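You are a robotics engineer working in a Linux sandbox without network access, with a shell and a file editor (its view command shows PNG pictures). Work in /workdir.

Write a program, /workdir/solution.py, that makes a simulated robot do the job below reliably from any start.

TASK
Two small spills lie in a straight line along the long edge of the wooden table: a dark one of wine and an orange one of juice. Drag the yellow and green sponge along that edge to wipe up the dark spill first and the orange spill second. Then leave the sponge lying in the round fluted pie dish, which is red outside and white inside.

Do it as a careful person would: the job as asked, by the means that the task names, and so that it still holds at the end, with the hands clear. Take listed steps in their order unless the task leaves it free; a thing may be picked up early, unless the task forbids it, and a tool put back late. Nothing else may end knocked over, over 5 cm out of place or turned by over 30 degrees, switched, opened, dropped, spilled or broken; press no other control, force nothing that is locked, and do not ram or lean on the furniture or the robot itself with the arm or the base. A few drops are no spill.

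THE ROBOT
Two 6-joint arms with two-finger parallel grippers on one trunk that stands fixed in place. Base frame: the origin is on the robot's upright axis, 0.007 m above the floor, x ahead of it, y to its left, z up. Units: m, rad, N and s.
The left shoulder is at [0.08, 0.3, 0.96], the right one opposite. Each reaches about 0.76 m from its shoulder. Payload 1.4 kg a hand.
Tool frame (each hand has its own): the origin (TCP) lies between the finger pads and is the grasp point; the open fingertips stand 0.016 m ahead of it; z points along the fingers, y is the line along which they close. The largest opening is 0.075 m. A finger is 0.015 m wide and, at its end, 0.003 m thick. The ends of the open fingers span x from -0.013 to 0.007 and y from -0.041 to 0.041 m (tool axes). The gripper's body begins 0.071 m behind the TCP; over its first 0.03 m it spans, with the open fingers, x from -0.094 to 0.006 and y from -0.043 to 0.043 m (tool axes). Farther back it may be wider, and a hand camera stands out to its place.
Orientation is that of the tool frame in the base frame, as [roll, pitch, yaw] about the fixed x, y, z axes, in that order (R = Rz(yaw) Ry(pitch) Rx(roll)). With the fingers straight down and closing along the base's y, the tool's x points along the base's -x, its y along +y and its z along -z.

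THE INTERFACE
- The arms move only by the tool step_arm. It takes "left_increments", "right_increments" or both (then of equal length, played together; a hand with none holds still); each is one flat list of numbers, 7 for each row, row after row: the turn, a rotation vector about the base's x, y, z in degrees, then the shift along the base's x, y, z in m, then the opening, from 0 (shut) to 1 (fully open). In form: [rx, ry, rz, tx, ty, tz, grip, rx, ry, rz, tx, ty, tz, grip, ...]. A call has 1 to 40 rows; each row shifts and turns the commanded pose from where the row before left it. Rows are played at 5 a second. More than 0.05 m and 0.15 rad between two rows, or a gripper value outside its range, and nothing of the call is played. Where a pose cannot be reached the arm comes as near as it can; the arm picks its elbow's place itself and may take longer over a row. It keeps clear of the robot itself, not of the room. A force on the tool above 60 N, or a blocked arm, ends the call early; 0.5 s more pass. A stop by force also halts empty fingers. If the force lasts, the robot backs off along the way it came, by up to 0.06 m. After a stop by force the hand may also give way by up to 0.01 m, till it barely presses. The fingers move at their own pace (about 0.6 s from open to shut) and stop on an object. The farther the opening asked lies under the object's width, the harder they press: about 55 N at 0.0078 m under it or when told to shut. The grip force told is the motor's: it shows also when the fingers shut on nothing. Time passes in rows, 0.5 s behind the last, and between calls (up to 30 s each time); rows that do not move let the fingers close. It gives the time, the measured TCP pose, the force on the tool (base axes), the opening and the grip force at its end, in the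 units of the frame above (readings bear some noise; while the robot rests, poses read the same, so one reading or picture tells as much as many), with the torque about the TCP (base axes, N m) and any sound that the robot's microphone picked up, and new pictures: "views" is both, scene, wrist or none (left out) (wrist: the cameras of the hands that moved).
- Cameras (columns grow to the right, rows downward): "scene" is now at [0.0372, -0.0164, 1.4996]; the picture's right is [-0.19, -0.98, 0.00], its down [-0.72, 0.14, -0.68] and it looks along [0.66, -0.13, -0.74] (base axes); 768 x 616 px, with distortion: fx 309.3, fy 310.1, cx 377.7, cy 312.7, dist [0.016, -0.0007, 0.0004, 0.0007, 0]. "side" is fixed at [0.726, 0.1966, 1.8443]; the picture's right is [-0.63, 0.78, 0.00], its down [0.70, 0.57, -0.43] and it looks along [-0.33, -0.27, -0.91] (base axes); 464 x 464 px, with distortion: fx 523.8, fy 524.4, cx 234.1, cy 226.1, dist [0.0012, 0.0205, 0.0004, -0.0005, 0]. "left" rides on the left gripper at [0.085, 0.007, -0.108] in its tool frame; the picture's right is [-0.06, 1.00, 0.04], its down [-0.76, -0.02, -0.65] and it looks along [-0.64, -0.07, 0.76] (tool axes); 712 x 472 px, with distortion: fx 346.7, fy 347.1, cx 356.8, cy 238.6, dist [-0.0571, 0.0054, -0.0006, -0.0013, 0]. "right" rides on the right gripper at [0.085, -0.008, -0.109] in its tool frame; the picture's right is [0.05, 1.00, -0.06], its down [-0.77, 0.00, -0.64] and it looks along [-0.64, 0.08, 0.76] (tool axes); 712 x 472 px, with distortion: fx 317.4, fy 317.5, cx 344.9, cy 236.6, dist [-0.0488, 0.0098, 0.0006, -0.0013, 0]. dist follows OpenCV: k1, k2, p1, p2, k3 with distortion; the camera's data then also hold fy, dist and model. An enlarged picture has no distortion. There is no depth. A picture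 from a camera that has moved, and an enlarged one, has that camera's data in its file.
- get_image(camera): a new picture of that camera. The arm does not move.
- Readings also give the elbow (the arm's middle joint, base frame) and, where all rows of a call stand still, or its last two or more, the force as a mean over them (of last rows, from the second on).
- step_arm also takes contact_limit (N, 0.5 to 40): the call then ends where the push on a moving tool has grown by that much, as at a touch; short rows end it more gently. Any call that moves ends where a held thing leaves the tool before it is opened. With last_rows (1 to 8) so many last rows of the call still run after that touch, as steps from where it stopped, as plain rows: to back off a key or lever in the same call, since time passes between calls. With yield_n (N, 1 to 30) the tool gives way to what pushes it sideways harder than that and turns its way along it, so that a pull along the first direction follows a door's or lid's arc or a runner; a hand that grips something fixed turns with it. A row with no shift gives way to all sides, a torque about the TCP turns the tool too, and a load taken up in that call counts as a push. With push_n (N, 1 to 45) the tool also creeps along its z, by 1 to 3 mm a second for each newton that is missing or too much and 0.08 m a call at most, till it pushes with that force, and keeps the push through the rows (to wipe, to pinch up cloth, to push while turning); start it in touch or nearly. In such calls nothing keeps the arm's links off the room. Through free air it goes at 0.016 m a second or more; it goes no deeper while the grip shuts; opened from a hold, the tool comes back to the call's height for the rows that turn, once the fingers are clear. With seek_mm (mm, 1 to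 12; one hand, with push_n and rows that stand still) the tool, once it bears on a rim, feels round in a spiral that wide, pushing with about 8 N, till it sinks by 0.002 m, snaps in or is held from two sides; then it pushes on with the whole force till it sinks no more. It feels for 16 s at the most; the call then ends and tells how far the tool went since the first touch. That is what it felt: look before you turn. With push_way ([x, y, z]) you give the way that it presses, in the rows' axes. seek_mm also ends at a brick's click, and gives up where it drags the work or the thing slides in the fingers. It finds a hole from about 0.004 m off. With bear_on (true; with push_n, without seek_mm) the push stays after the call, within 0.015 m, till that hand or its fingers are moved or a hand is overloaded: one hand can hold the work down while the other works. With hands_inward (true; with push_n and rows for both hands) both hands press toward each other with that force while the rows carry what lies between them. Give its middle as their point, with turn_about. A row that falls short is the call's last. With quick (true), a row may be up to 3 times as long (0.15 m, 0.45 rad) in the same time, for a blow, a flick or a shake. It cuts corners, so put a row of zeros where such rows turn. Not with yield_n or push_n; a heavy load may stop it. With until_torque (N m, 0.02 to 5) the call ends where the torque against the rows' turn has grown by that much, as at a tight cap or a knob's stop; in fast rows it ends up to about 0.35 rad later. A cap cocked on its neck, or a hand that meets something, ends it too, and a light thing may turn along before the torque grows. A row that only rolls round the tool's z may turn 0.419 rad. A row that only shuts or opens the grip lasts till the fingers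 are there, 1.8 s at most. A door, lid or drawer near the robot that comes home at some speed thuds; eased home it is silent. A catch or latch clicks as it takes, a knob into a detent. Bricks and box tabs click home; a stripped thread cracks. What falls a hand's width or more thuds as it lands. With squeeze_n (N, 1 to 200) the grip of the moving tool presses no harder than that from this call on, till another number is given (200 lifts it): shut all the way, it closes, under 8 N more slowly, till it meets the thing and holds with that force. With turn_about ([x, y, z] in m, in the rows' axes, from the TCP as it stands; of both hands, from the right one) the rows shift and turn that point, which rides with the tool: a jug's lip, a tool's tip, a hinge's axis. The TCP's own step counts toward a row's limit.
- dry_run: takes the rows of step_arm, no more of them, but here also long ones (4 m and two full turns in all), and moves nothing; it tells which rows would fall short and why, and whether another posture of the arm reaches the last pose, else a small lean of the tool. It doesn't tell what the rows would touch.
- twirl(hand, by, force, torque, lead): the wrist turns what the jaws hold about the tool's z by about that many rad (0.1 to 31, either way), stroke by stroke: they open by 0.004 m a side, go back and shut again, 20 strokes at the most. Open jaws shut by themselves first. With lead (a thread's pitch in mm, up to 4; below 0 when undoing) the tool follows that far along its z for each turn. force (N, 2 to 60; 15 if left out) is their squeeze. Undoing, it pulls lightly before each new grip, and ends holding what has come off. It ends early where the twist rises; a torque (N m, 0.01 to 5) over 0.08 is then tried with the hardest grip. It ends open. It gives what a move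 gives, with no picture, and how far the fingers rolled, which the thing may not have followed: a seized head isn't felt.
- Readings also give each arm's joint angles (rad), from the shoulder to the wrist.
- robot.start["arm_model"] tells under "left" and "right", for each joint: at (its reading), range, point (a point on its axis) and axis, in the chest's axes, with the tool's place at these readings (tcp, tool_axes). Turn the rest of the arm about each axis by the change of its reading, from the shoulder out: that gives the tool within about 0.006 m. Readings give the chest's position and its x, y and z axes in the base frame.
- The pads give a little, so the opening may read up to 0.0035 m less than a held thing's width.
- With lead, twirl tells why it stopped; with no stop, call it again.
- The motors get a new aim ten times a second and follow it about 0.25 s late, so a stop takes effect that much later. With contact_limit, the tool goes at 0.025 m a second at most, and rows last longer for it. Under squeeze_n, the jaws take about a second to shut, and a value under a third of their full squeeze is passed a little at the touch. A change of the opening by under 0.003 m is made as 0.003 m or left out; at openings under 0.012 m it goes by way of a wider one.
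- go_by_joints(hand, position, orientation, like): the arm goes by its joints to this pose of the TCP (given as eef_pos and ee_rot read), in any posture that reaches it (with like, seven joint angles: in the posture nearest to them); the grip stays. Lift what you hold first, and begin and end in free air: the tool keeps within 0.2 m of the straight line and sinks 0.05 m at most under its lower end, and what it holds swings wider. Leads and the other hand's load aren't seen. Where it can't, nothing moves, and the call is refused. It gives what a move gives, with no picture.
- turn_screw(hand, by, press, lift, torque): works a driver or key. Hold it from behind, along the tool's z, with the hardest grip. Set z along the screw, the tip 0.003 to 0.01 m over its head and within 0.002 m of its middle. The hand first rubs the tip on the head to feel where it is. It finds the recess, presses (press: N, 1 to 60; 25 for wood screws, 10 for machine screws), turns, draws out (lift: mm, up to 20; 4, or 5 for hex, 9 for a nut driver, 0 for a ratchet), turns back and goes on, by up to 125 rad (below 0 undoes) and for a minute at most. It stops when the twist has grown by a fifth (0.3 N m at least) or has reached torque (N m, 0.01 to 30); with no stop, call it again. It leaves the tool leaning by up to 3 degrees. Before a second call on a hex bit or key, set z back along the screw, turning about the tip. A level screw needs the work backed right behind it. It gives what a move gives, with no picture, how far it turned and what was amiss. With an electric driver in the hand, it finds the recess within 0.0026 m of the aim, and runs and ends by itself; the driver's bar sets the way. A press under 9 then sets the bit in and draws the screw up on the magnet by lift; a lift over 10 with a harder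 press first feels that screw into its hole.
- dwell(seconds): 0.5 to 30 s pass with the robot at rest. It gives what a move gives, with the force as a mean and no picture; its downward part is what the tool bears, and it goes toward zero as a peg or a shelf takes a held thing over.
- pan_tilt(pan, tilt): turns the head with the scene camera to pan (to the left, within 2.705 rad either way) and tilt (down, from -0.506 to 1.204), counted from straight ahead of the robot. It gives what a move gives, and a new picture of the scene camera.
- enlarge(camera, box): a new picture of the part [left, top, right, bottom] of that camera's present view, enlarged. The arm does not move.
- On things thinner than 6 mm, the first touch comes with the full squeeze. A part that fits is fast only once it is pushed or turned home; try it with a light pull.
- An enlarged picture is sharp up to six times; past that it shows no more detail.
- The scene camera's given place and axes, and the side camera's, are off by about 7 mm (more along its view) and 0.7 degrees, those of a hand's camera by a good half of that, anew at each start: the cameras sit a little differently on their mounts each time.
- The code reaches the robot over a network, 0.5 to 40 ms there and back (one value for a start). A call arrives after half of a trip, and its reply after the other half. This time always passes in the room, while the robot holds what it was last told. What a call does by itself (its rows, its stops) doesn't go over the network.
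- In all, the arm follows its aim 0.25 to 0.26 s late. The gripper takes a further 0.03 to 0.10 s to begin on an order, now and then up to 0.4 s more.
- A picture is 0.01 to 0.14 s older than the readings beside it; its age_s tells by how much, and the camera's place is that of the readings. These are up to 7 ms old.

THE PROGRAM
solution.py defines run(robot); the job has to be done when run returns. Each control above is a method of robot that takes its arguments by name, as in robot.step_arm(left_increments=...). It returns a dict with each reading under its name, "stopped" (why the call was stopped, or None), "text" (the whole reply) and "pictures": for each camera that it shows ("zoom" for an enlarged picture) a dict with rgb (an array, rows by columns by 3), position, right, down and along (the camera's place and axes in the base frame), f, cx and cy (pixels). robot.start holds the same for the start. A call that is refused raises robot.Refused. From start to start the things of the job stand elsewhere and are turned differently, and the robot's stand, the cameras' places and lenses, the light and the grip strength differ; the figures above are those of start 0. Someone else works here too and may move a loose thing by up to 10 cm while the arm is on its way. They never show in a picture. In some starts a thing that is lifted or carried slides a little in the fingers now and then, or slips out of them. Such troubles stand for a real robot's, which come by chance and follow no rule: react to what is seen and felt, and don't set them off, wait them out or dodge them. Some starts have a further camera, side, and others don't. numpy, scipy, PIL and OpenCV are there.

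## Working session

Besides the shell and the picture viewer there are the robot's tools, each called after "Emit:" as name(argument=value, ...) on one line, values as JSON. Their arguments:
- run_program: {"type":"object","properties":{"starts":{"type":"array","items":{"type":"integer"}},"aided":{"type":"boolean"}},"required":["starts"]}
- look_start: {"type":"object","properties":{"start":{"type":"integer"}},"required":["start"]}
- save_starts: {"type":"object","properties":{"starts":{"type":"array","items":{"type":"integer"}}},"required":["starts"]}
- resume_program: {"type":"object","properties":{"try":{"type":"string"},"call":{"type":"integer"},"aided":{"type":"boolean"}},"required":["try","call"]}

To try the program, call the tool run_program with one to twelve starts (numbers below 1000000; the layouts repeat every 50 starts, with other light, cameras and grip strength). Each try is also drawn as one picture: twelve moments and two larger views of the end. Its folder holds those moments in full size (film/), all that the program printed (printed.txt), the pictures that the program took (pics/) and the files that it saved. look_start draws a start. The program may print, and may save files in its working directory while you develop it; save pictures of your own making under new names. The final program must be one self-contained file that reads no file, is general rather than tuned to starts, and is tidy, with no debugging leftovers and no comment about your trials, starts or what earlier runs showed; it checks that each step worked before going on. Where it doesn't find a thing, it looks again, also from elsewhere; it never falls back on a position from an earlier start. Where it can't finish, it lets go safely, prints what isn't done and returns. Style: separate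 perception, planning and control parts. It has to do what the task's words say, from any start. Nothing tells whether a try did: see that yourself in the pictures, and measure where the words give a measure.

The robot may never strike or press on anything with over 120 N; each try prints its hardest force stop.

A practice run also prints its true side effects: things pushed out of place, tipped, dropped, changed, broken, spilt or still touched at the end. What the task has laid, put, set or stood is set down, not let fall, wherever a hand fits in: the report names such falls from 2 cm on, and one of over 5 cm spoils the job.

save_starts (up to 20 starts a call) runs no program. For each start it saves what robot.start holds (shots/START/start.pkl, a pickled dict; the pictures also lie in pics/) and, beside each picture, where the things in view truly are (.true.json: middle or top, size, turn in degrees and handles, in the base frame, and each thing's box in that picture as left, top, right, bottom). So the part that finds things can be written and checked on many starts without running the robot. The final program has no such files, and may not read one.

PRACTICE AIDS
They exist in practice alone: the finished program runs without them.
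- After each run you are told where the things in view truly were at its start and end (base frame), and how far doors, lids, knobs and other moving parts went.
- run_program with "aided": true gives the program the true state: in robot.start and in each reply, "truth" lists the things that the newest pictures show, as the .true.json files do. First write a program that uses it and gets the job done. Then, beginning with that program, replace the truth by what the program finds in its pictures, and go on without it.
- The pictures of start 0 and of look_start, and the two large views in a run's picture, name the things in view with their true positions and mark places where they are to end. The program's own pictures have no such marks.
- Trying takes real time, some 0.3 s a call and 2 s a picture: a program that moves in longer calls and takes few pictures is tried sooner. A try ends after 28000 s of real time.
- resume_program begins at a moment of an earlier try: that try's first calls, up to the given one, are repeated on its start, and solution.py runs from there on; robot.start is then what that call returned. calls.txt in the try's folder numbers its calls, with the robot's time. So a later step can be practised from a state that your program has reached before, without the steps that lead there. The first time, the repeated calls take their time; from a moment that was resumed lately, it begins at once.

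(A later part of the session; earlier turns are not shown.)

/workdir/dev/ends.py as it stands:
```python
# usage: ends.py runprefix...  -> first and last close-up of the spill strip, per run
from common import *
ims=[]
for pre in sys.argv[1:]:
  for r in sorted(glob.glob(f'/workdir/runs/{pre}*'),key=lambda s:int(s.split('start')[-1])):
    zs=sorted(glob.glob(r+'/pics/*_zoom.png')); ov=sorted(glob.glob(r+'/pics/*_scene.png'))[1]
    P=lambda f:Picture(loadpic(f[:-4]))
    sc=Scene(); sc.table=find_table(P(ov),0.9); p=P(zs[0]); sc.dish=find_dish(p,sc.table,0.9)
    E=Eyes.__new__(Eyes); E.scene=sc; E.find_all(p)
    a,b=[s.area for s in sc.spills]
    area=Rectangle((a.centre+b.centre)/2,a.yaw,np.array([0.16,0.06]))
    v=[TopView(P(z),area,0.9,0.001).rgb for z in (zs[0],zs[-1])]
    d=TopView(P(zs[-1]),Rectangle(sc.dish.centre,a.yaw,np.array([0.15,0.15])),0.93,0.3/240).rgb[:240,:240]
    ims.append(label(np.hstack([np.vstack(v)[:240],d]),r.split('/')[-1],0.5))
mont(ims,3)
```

Emit:
run_program(starts=[18,68,67,58,23,25,26,27,28,29,30,31], aided=true)

```text
start 18: the program ran to its end; ended at 263 s after 133 calls; force stops 0; side effects: none; picture: runs/034_start18/film.png
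truly, at the start (base frame, m): sponge middle [0.824, -0.159, 0.92]; pie dish middle [0.815, 0.118, 0.928], turned 83.0 degrees; wine glass middle [0.612, 0.353, 0.956], turned 141.0 degrees; wine glass middle [0.738, -0.257, 0.956], turned 136.0 degrees
truly, at the end (base frame, m): sponge middle [0.774, 0.122, 0.928]; pie dish middle [0.815, 0.118, 0.928], turned 83.0 degrees
Rpin(-25,80,76) Rpin(-20,80,76) Rpin(-20,77,92) Rpin(-25,77,92) Rpin(10,73,92) Rgrip42/20 wipe:wine aside Lgrip42/20 wipe:juice place

start 68: the program ran to its end; ended at 72 s after 19 calls; force stops 0; side effects: sponge was laid on the spill, not wiped over it; picture: runs/034_start68/film.png
truly, at the start (base frame, m): sponge middle [0.824, -0.159, 0.92]; pie dish middle [0.815, 0.118, 0.928], turned 83.0 degrees; wine glass middle [0.612, 0.353, 0.956], turned 141.0 degrees; wine glass middle [0.738, -0.257, 0.956], turned 136.0 degrees
truly, at the end (base frame, m): sponge middle [0.824, -0.159, 0.92]; pie dish middle [0.815, 0.118, 0.928], turned 83.0 degrees
[no hand can get to the sponge and go on with it] [no hand can get to the sponge and go on with it] [no hand can get to the sponge and go on with it] [no hand can get to the sponge and go on with it] [no hand can get to the sponge and go on with it] [no hand can get to the sponge and go on with it] [no hand can get to the sponge and go on with it] [no hand can get to the sponge and go on with it] [no hand can get to the sponge and go on with it] [no hand can get to the sponge and go on with it] [no hand can get to the sponge and go on with it] [no hand can get to the sponge and go on with it] GIVE UP

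start 67: the program ran to its end; ended at 145 s after 73 calls; force stops 0; side effects: none; picture: runs/034_start67/film.png
truly, at the start (base frame, m): sponge middle [0.748, -0.079, 0.911]; pie dish middle [0.666, 0.19, 0.917], turned 164.0 degrees; wine glass middle [0.535, 0.352, 0.948], turned 64.0 degrees; wine glass middle [0.675, -0.191, 0.948], turned 75.0 degrees
truly, at the end (base frame, m): sponge middle [0.654, 0.196, 0.918]; pie dish middle [0.666, 0.19, 0.917], turned 164.0 degrees; wine glass middle [0.535, 0.352, 0.948], turned 64.0 degrees
Rpin(-20,73,92) Rpin(-15,54,-88) Lgrip42/20 wipe:wine wipe:juice place

start 58: the program ran to its end; ended at 182 s after 112 calls; force stops 0; side effects: none; picture: runs/034_start58/film.png
truly, at the start (base frame, m): sponge middle [0.608, -0.243, 0.913]; pie dish middle [0.796, 0.057, 0.919], turned -1.0 degrees; wine glass middle [0.653, 0.34, 0.949], turned 41.0 degrees; wine glass middle [0.755, -0.336, 0.949], turned 93.0 degrees
truly, at the end (base frame, m): sponge middle [0.745, 0.075, 0.92]; pie dish middle [0.796, 0.057, 0.919], turned -1.0 degrees
Rpin(-15,54,-88) Rgrip42/0 (stop) wipe:wine (stop) aside Lgrip42/20 (stop) wipe:juice aside Lgrip35/20 place (reach)

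start 23: the program ran to its end; ended at 121 s after 67 calls; force stops 0; side effects: none; picture: runs/034_start23/film.png
truly, at the start (base frame, m): sponge middle [0.51, -0.075, 0.922]; pie dish middle [0.638, 0.148, 0.927], turned -1.0 degrees; wine glass middle [0.49, 0.392, 0.958], turned 92.0 degrees; wine glass middle [0.584, -0.191, 0.958], turned 122.0 degrees
truly, at the end (base frame, m): sponge middle [0.605, 0.15, 0.928]; pie dish middle [0.638, 0.147, 0.927], turned -1.0 degrees; wine glass middle [0.49, 0.392, 0.958], turned 92.0 degrees
Rgrip42/0 wipe:wine aside Lgrip42/0 wipe:juice place (reach)

start 25: the program ran to its end; ended at 123 s after 71 calls; force stops 0; side effects: none; picture: runs/034_start25/film.png
truly, at the start (base frame, m): sponge middle [0.515, -0.205, 0.926]; pie dish middle [0.673, 0.163, 0.931], turned -85.0 degrees; wine glass middle [0.544, 0.409, 0.962], turned 93.0 degrees; wine glass middle [0.645, -0.205, 0.962], turned 81.0 degrees
truly, at the end (base frame, m): sponge middle [0.633, 0.166, 0.932]; pie dish middle [0.673, 0.163, 0.931], turned -85.0 degrees; wine glass middle [0.544, 0.409, 0.962], turned 93.0 degrees
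Rgrip42/0 wipe:wine wipe:juice aside Lgrip42/0 place

start 26: the program ran to its end; ended at 154 s after 81 calls; force stops 0; side effects: none; picture: runs/034_start26/film.png
truly, at the start (base frame, m): sponge middle [0.717, -0.109, 0.924]; pie dish middle [0.681, 0.124, 0.93], turned 60.0 degrees; wine glass middle [0.611, 0.356, 0.96], turned 53.0 degrees; wine glass middle [0.697, -0.265, 0.96], turned 94.0 degrees
truly, at the end (base frame, m): sponge middle [0.645, 0.136, 0.931]; pie dish middle [0.681, 0.124, 0.93], turned 60.0 degrees; wine glass middle [0.611, 0.356, 0.96], turned 53.0 degrees
Rpin(0,62,88) Rgrip42/0 wipe:wine aside Lgrip42/20 wipe:juice place

start 27: the program ran to its end; ended at 188 s after 108 calls; force stops 0; side effects: none; picture: runs/034_start27/film.png
truly, at the start (base frame, m): sponge middle [0.639, -0.201, 0.919]; pie dish middle [0.649, 0.087, 0.926], turned 159.0 degrees; wine glass middle [0.492, 0.355, 0.955], turned 134.0 degrees; wine glass middle [0.541, -0.26, 0.955], turned 103.0 degrees
truly, at the end (base frame, m): sponge middle [0.619, 0.107, 0.926]; pie dish middle [0.649, 0.087, 0.926], turned 159.0 degrees; wine glass middle [0.492, 0.355, 0.955], turned 134.0 degrees; wine glass middle [0.541, -0.26, 0.955], turned 103.0 degrees
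Rpin(-40,73,-76) Rgrip35/20 [the fingers did not get down beside the sponge] Rgrip42/0 wipe:wine aside Lgrip42/0 wipe:juice place

start 28: the program ran to its end; ended at 134 s after 66 calls; force stops 0; side effects: none; picture: runs/034_start28/film.png
truly, at the start (base frame, m): sponge middle [0.697, -0.155, 0.914]; pie dish middle [0.652, 0.102, 0.922], turned 8.0 degrees; wine glass middle [0.555, 0.315, 0.95], turned 33.0 degrees; wine glass middle [0.647, -0.286, 0.95], turned 75.0 degrees
truly, at the end (base frame, m): sponge middle [0.63, 0.109, 0.921]; pie dish middle [0.652, 0.102, 0.922], turned 8.0 degrees; wine glass middle [0.555, 0.315, 0.95], turned 33.0 degrees
Rgrip42/32 [the hand has no room at the sponge] Rpin(-15,62,-70) Lgrip42/20 wipe:wine wipe:juice place

start 29: the program ran to its end; ended at 177 s after 93 calls; force stops 0; side effects: none; picture: runs/034_start29/film.png
truly, at the start (base frame, m): sponge middle [0.652, -0.125, 0.921]; pie dish middle [0.676, 0.119, 0.926], turned 168.0 degrees; wine glass middle [0.48, 0.362, 0.957], turned 98.0 degrees; wine glass middle [0.585, -0.227, 0.957], turned 94.0 degrees
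truly, at the end (base frame, m): sponge middle [0.648, 0.12, 0.928]; pie dish middle [0.676, 0.118, 0.926], turned 168.0 degrees; wine glass middle [0.48, 0.362, 0.957], turned 98.0 degrees
Rpin(-25,73,-92) Rgrip42/0 wipe:wine aside Lgrip42/0 wipe:juice wipe:juice place

start 30: the program ran to its end; ended at 492 s after 253 calls; force stops 0; side effects: none; picture: runs/034_start30/film.png
truly, at the start (base frame, m): sponge middle [0.427, 0.121, 0.91]; pie dish middle [0.505, -0.082, 0.916], turned 93.0 degrees; wine glass middle [0.471, 0.321, 0.946], turned -60.0 degrees; wine glass middle [0.64, -0.252, 0.946], turned -68.0 degrees
truly, at the end (base frame, m): sponge middle [0.494, -0.073, 0.917]; pie dish middle [0.505, -0.081, 0.916], turned 93.0 degrees; wine glass middle [0.471, 0.321, 0.946], turned -60.0 degrees
Lpin(-0,35,88) Lgrip-15/0 (stop) aside Lgrip42/32 (stop) wipe:wine aside Lpin(-60,62,70) Lpin(-35,77,-92):juice [the hand's camera does not show the sponge where it was] Lpin(-35,77,-92):juice [the hand's camera does not show the sponge where it was] Lpin(-35,77,-92):juice [the hand's camera does not show the sponge where it was] Lpin(-35,77,-92):juice [the hand's camera does not show the sponge where it was] Rpin(15,54,88):juice [the hand has no room at the sponge] Lpin(-35,77,-92):juice [the hand's camera does not show the sponge where it was] Lpin(-30,73,-92):juice Lpin(-30,62,-88) Lpin(-60,68,70):juice Lpin(-30,62,-88) Lpin(-35,73,-92):juice Lpin(-15,62,-88) Lgrip42/20 (stop) place

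start 31: the program ran to its end; ended at 189 s after 108 calls; force stops 0; side effects: none; picture: runs/034_start31/film.png
truly, at the start (base frame, m): sponge middle [0.384, 0.268, 0.916]; pie dish middle [0.506, -0.031, 0.923], turned -7.0 degrees; wine glass middle [0.44, 0.4, 0.952], turned -47.0 degrees; wine glass middle [0.687, -0.156, 0.952], turned -25.0 degrees
truly, at the end (base frame, m): sponge middle [0.509, -0.022, 0.923]; pie dish middle [0.506, -0.031, 0.923], turned -7.0 degrees; wine glass middle [0.44, 0.4, 0.952], turned -47.0 degrees
Lgrip25/0 aside Lgrip42/20 wipe:wine aside Lpin(-30,54,-88) Lpin(-45,62,-88):juice Lgrip42/32 place
```

```bash
cd /workdir/dev; python ends.py 034; cd ..; grep -v "^    t=\|spill vis" runs/034_start30/log.txt | sed 's/dish.*glasses/ /' | cut -c1-210 | tail -n +28 | grep -v "^  pic" | head -90
```

```text
  scene sponge (0.378,0.129,0.900,88)   [ 0.623 -0.242] [0.468 0.319] wine [0.678 0.119] wet [0. 0.] [33. 32.] juice [ 0.701 -0.036] wet [0. 0.] [31. 19.]
  measured (0.376,0.128,0.898,90) expected (0.378,0.129,0.900,88) error so far [ 0.003 -0.    -0.007]
  measured (0.378,0.128,0.899,90) expected (0.378,0.129,0.900,88) error so far [ 0.001 -0.001 -0.009]
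    STOPPED stopped in row 3 (left hand): the held thing left the tool; the commanded pose is now the measured one
wipe Lgrip42/32 (0.673,0.159,0.900,170) (0.677,0.105,0.900,170) (0.681,0.106,0.900,170) (0.677,0.159,0.900,170) via (0.378,0.161,0.960,90) (0.473,0.150,0.974,140) (0.641,0.164,0.960,170)
  scene sponge (0.378,0.129,0.900,88)   [0.469 0.313] [ 0.623 -0.242] wine [0.678 0.119] wet [0. 0.] [33. 32.] juice [ 0.701 -0.036] wet [0. 0.] [31. 19.]
The wine is wiped up.
set aside Lgrip42/32 (0.655,0.092,0.900,165) via (0.627,0.270,0.960,28) (0.623,0.114,0.960,167) (0.624,0.100,0.960,165)
  scene sponge (0.641,0.096,0.900,167)   [0.468 0.319] [ 0.623 -0.242] juice [ 0.701 -0.036] wet [0. 0.] [31. 19.]
drag Lpin(-60,62,70) (0.641,0.096,0.900,167) (0.669,0.021,0.900,167) (0.697,-0.055,0.900,167) via (0.560,0.196,1.083,54) (0.560,0.196,1.083,54) (0.619,0.146,0.996,45)
  scene sponge (0.641,0.096,0.900,167)   [0.469 0.317] [ 0.623 -0.242] juice [ 0.701 -0.036] wet [0. 0.] [31. 19.]
  measured (0.653,0.095,0.896,167) expected (0.641,0.096,0.900,167) error so far [ 0.002 -0.001 -0.009]
  scene sponge (0.710,-0.052,0.900,168)   [0.468 0.319] [ 0.623 -0.242] juice [ 0.701 -0.036] wet [0. 0.] [31. 19.]
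drag over Lpin(-35,77,-92) (0.710,-0.052,0.900,168) (0.710,-0.051,0.900,168) (0.702,0.046,0.900,168) via (0.515,0.324,1.115,66) (0.580,0.141,1.082,58) (0.620,0.052,1.034,49)
  scene sponge (0.710,-0.052,0.900,168)   [ 0.623 -0.242] [0.436 0.296] [0.468 0.319] juice [ 0.701 -0.036] wet [0. 0.] [31. 19.]
  measured (0.745,-0.068,0.896,165) expected (0.710,-0.052,0.900,168) error so far [ 0.013 -0.002 -0.014]
Setback: the hand's camera does not show the sponge where it was.
  scene sponge (0.710,-0.053,0.900,168)   [0.468 0.319] [ 0.623 -0.242] juice [ 0.701 -0.036] wet [0. 0.] [31. 19.]
drag over Lpin(-35,77,-92) (0.710,-0.053,0.900,168) (0.710,-0.052,0.900,168) (0.702,0.046,0.900,168) via (0.344,0.308,1.079,62) (0.499,0.140,1.138,48) (0.643,0.045,1.016,44)
  scene sponge (0.710,-0.053,0.900,168)   [ 0.623 -0.242] [0.468 0.319] juice [ 0.701 -0.036] wet [0. 0.] [31. 19.]
  measured (0.712,-0.061,0.906,168) expected (0.710,-0.053,0.900,168) error so far [ 0.013 -0.002 -0.014]
  measured (0.734,-0.059,0.893,164) expected (0.710,-0.053,0.900,168) error so far [ 0.015 -0.01  -0.008]
Setback: the hand's camera does not show the sponge where it was.
  scene sponge (0.710,-0.052,0.900,168)   [0.468 0.319] [ 0.623 -0.242] juice [ 0.701 -0.036] wet [0. 0.] [31. 19.]
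drag over Lpin(-35,77,-92) (0.710,-0.052,0.900,168) (0.710,-0.051,0.900,168) (0.702,0.046,0.900,168) via (0.437,0.179,1.124,64) (0.437,0.179,1.124,64) (0.626,0.032,1.028,48)
  scene sponge (0.710,-0.052,0.900,168)   [ 0.623 -0.242] [0.468 0.319] juice [ 0.701 -0.036] wet [0. 0.] [31. 19.]
  measured (0.710,-0.050,0.897,168) expected (0.710,-0.052,0.900,168) error so far [ 0.015 -0.01  -0.008]
  measured (0.732,-0.061,0.897,165) expected (0.710,-0.052,0.900,168) error so far [ 0.015 -0.009 -0.011]
Setback: the hand's camera does not show the sponge where it was.
  scene sponge (0.710,-0.052,0.900,168)   [0.468 0.319] [ 0.623 -0.242] juice [ 0.701 -0.036] wet [0. 0.] [31. 19.]
drag over Lpin(-35,77,-92) (0.710,-0.052,0.900,168) (0.710,-0.051,0.900,168) (0.702,0.046,0.900,168) via (0.342,0.467,1.077,59) (0.500,0.351,1.135,64) (0.632,0.038,1.035,41)
  scene sponge (0.710,-0.052,0.900,168)   [ 0.623 -0.242] [0.468 0.319] juice [ 0.701 -0.036] wet [0. 0.] [31. 19.]
  measured (0.711,-0.056,0.902,169) expected (0.710,-0.052,0.900,168) error so far [ 0.015 -0.009 -0.011]
  measured (0.747,-0.057,0.891,165) expected (0.710,-0.052,0.900,168) error so far [ 0.016 -0.012 -0.009]
Setback: the hand's camera does not show the sponge where it was.
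  scene sponge (0.710,-0.053,0.900,169)   [0.468 0.319] [ 0.623 -0.242] juice [ 0.701 -0.036] wet [0. 0.] [31. 19.]
drag over Rpin(15,54,88) (0.710,-0.053,0.900,169) (0.710,-0.052,0.900,169) (0.702,0.046,0.900,169) via (0.203,-0.505,1.060,125) (0.203,-0.505,1.060,125) (0.621,-0.063,1.063,105)
  scene sponge (0.710,-0.053,0.900,169)   [0.468 0.319] [ 0.623 -0.242] juice [ 0.701 -0.036] wet [0. 0.] [31. 19.]
  measured (0.722,-0.054,0.900,167) expected (0.710,-0.053,0.900,169) error so far [0. 0. 0.]
Setback: the hand has no room at the sponge.
  scene sponge (0.710,-0.052,0.900,168)   [0.468 0.319] [ 0.623 -0.242] juice [ 0.701 -0.036] wet [0. 0.] [31. 19.]
drag over Lpin(-35,77,-92) (0.710,-0.052,0.900,168) (0.710,-0.051,0.900,168) (0.702,0.046,0.900,168) via (0.187,0.516,1.069,55) (0.347,0.391,1.119,69) (0.623,0.009,1.060,66)
  scene sponge (0.710,-0.052,0.900,168)   [ 0.623 -0.242] [0.468 0.319] juice [ 0.701 -0.036] wet [0. 0.] [31. 19.]
  measured (0.712,-0.049,0.900,168) expected (0.710,-0.052,0.900,168) error so far [ 0.016 -0.012 -0.009]
  measured (0.734,-0.057,0.894,166) expected (0.710,-0.052,0.900,168) error so far [ 0.018 -0.009 -0.009]
Setback: the hand's camera does not show the sponge where it was.
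  scene sponge (0.710,-0.052,0.900,168)   [0.468 0.319] [ 0.623 -0.242] juice [ 0.701 -0.036] wet [0. 0.] [31. 19.]
drag over Lpin(-30,73,-92) (0.710,-0.052,0.900,168) (0.710,-0.051,0.900,168) (0.702,0.046,0.900,168) via (0.584,0.082,1.102,52) (0.584,0.082,1.102,52) (0.650,0.048,1.020,49)
  scene sponge (0.710,-0.052,0.900,168)   [ 0.623 -0.242] [0.468 0.319] juice [ 0.701 -0.036] wet [0. 0.] [31. 19.]
  measured (0.708,-0.056,0.901,169) expected (0.710,-0.052,0.900,168) error so far [ 0.018 -0.009 -0.009]
  measured (0.708,-0.051,0.899,167) expected (0.710,-0.052,0.900,168) error so far [ 0.015 -0.012 -0.008]
  scene sponge (0.696,0.027,0.900,162)   [0.468 0.319] [ 0.623 -0.242] juice [ 0.701 -0.036] wet [-24.   3.] [ 7. 14.]
drag Lpin(-30,62,-88) (0.696,0.027,0.900,162) (0.695,0.001,0.900,162) (0.695,-0.025,0.900,162) via (0.418,0.383,1.091,65) (0.573,0.193,1.107,59) (0.598,0.087,1.007,57)
  scene sponge (0.696,0.027,0.900,162)   [ 0.623 -0.242] [0.438 0.298] [0.468 0.319] juice [ 0.701 -0.036] wet [-24.   3.] [ 7. 14.]
  measured (0.697,0.033,0.897,161) expected (0.696,0.027,0.900,162) error so far [ 0.013 -0.011 -0.009]
  scene sponge (0.700,-0.017,0.900,163)   [0.468 0.319] [ 0.623 -0.242] juice [ 0.701 -0.036] wet [-25.   3.] [ 8. 14.]
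drag over Lpin(-60,68,70) (0.700,-0.017,0.900,163) (0.700,-0.016,0.900,163) (0.694,0.050,0.900,163) via (0.605,0.181,1.129,61) (0.605,0.181,1.129,61) (0.664,0.069,0.998,35)
  scene sponge (0.700,-0.017,0.900,163)   [ 0.623 -0.242] [0.468 0.319] juice [ 0.701 -0.036] wet [-25.   3.] [ 8. 14.]
  measured (0.696,-0.019,0.901,162) expected (0.700,-0.017,0.900,163) error so far [ 0.014 -0.005 -0.012]
  scene sponge (0.686,0.033,0.900,161)   [0.468 0.319] [ 0.623 -0.242] juice [ 0.701 -0.036] wet [-26.   5.] [ 7. 14.]
drag Lpin(-30,62,-88) (0.686,0.033,0.900,161) (0.690,0.004,0.900,161) (0.695,-0.025,0.900,161) via (0.507,0.114,1.054,61) (0.507,0.114,1.054,61) (0.580,0.093,1.008,59)
  scene sponge (0.686,0.033,0.900,161)   [ 0.623 -0.242] [0.468 0.319] juice [ 0.701 -0.036] wet [-26.   5.] [ 7. 14.]
  measured (0.691,0.034,0.899,161) expected (0.686,0.033,0.900,161) error so far [ 0.01  -0.006 -0.011]
  scene sponge (0.702,-0.023,0.900,164)   [0.468 0.319] [ 0.623 -0.242] juice [ 0.701 -0.036] wet [-27.   5.] [ 8. 14.]
drag over Lpin(-35,73,-92) (0.702,-0.023,0.900,164) (0.701,-0.022,0.900,164) (0.695,0.052,0.900,164) via (0.385,0.373,1.112,66) (0.550,0.168,1.097,58) (0.642,0.048,1.007,52)
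  scene sponge (0.702,-0.023,0.900,164)   [ 0.623 -0.242] [0.468 0.319] juice [ 0.701 -0.036] wet [-27.   5.] [ 8. 14.]
  measured (0.705,-0.022,0.899,161) expected (0.702,-0.023,0.900,164) error so far [ 0.015 -0.005 -0.011]
The juice is wiped up.
  scene sponge (0.697,0.036,0.900,158)   [0.468 0.319] [ 0.623 -0.242] 
drag Lpin(-15,62,-88) (0.697,0.036,0.900,158) (0.659,0.077,0.900,158) (0.622,0.119,0.900,158) via (0.253,0.467,1.098,60) (0.595,0.252,1.095,67) (0.629,0.094,0.994,57)
  scene sponge (0.697,0.036,0.900,158)   [ 0.623 -0.242] [0.468 0.319] 
  measured (0.692,0.037,0.901,158) expected (0.697,0.036,0.900,158) error so far [ 0.018 -0.005 -0.012]
  scene sponge (0.624,0.111,0.900,157)   [0.468 0.319] [ 0.623 -0.242] 
take Lgrip42/20 (0.624,0.111,0.900,157) via (0.207,0.518,1.078,49) (0.423,0.176,1.094,8) (0.601,0.165,0.983,167)
  scene sponge (0.624,0.111,0.900,157)   [ 0.623 -0.242] [0.438 0.294] [0.468 0.319] 
  measured (0.618,0.113,0.900,158) expected (0.624,0.111,0.900,157) error so far [ 0.014 -0.004 -0.011]
  measured (0.625,0.113,0.900,158) expected (0.624,0.111,0.900,157) error so far [ 0.008 -0.002 -0.011]
    STOPPED stopped in row 2 (left hand): the held thing left the tool; the commanded pose is now the measured one
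place Lgrip42/20 (0.470,-0.053,0.981,135) (0.480,-0.062,0.945,135) (0.491,-0.071,0.908,135) via (0.605,0.119,0.960,158) (0.557,0.074,1.000,142) (0.456,-0.039,1.006,135)
  scene sponge (0.624,0.111,0.900,157)   [ 0.623 -0.242] [0.438 0.294] [0.468 0.319] 
  scene sponge (0.489,-0.069,0.908,134)   [0.468 0.319] [ 0.623 -0.242] 
The sponge lies in the pie dish.
Lpin(-0,35,88) Lgrip-15/0 (stop) aside Lgrip42/32 (stop) wipe:wine aside Lpin(-60,62,70) Lpin(-35,77,-92):juice [the hand's camera does not show the sponge where it was] Lpin(-35,77,-92):juice [the hand's camer
```

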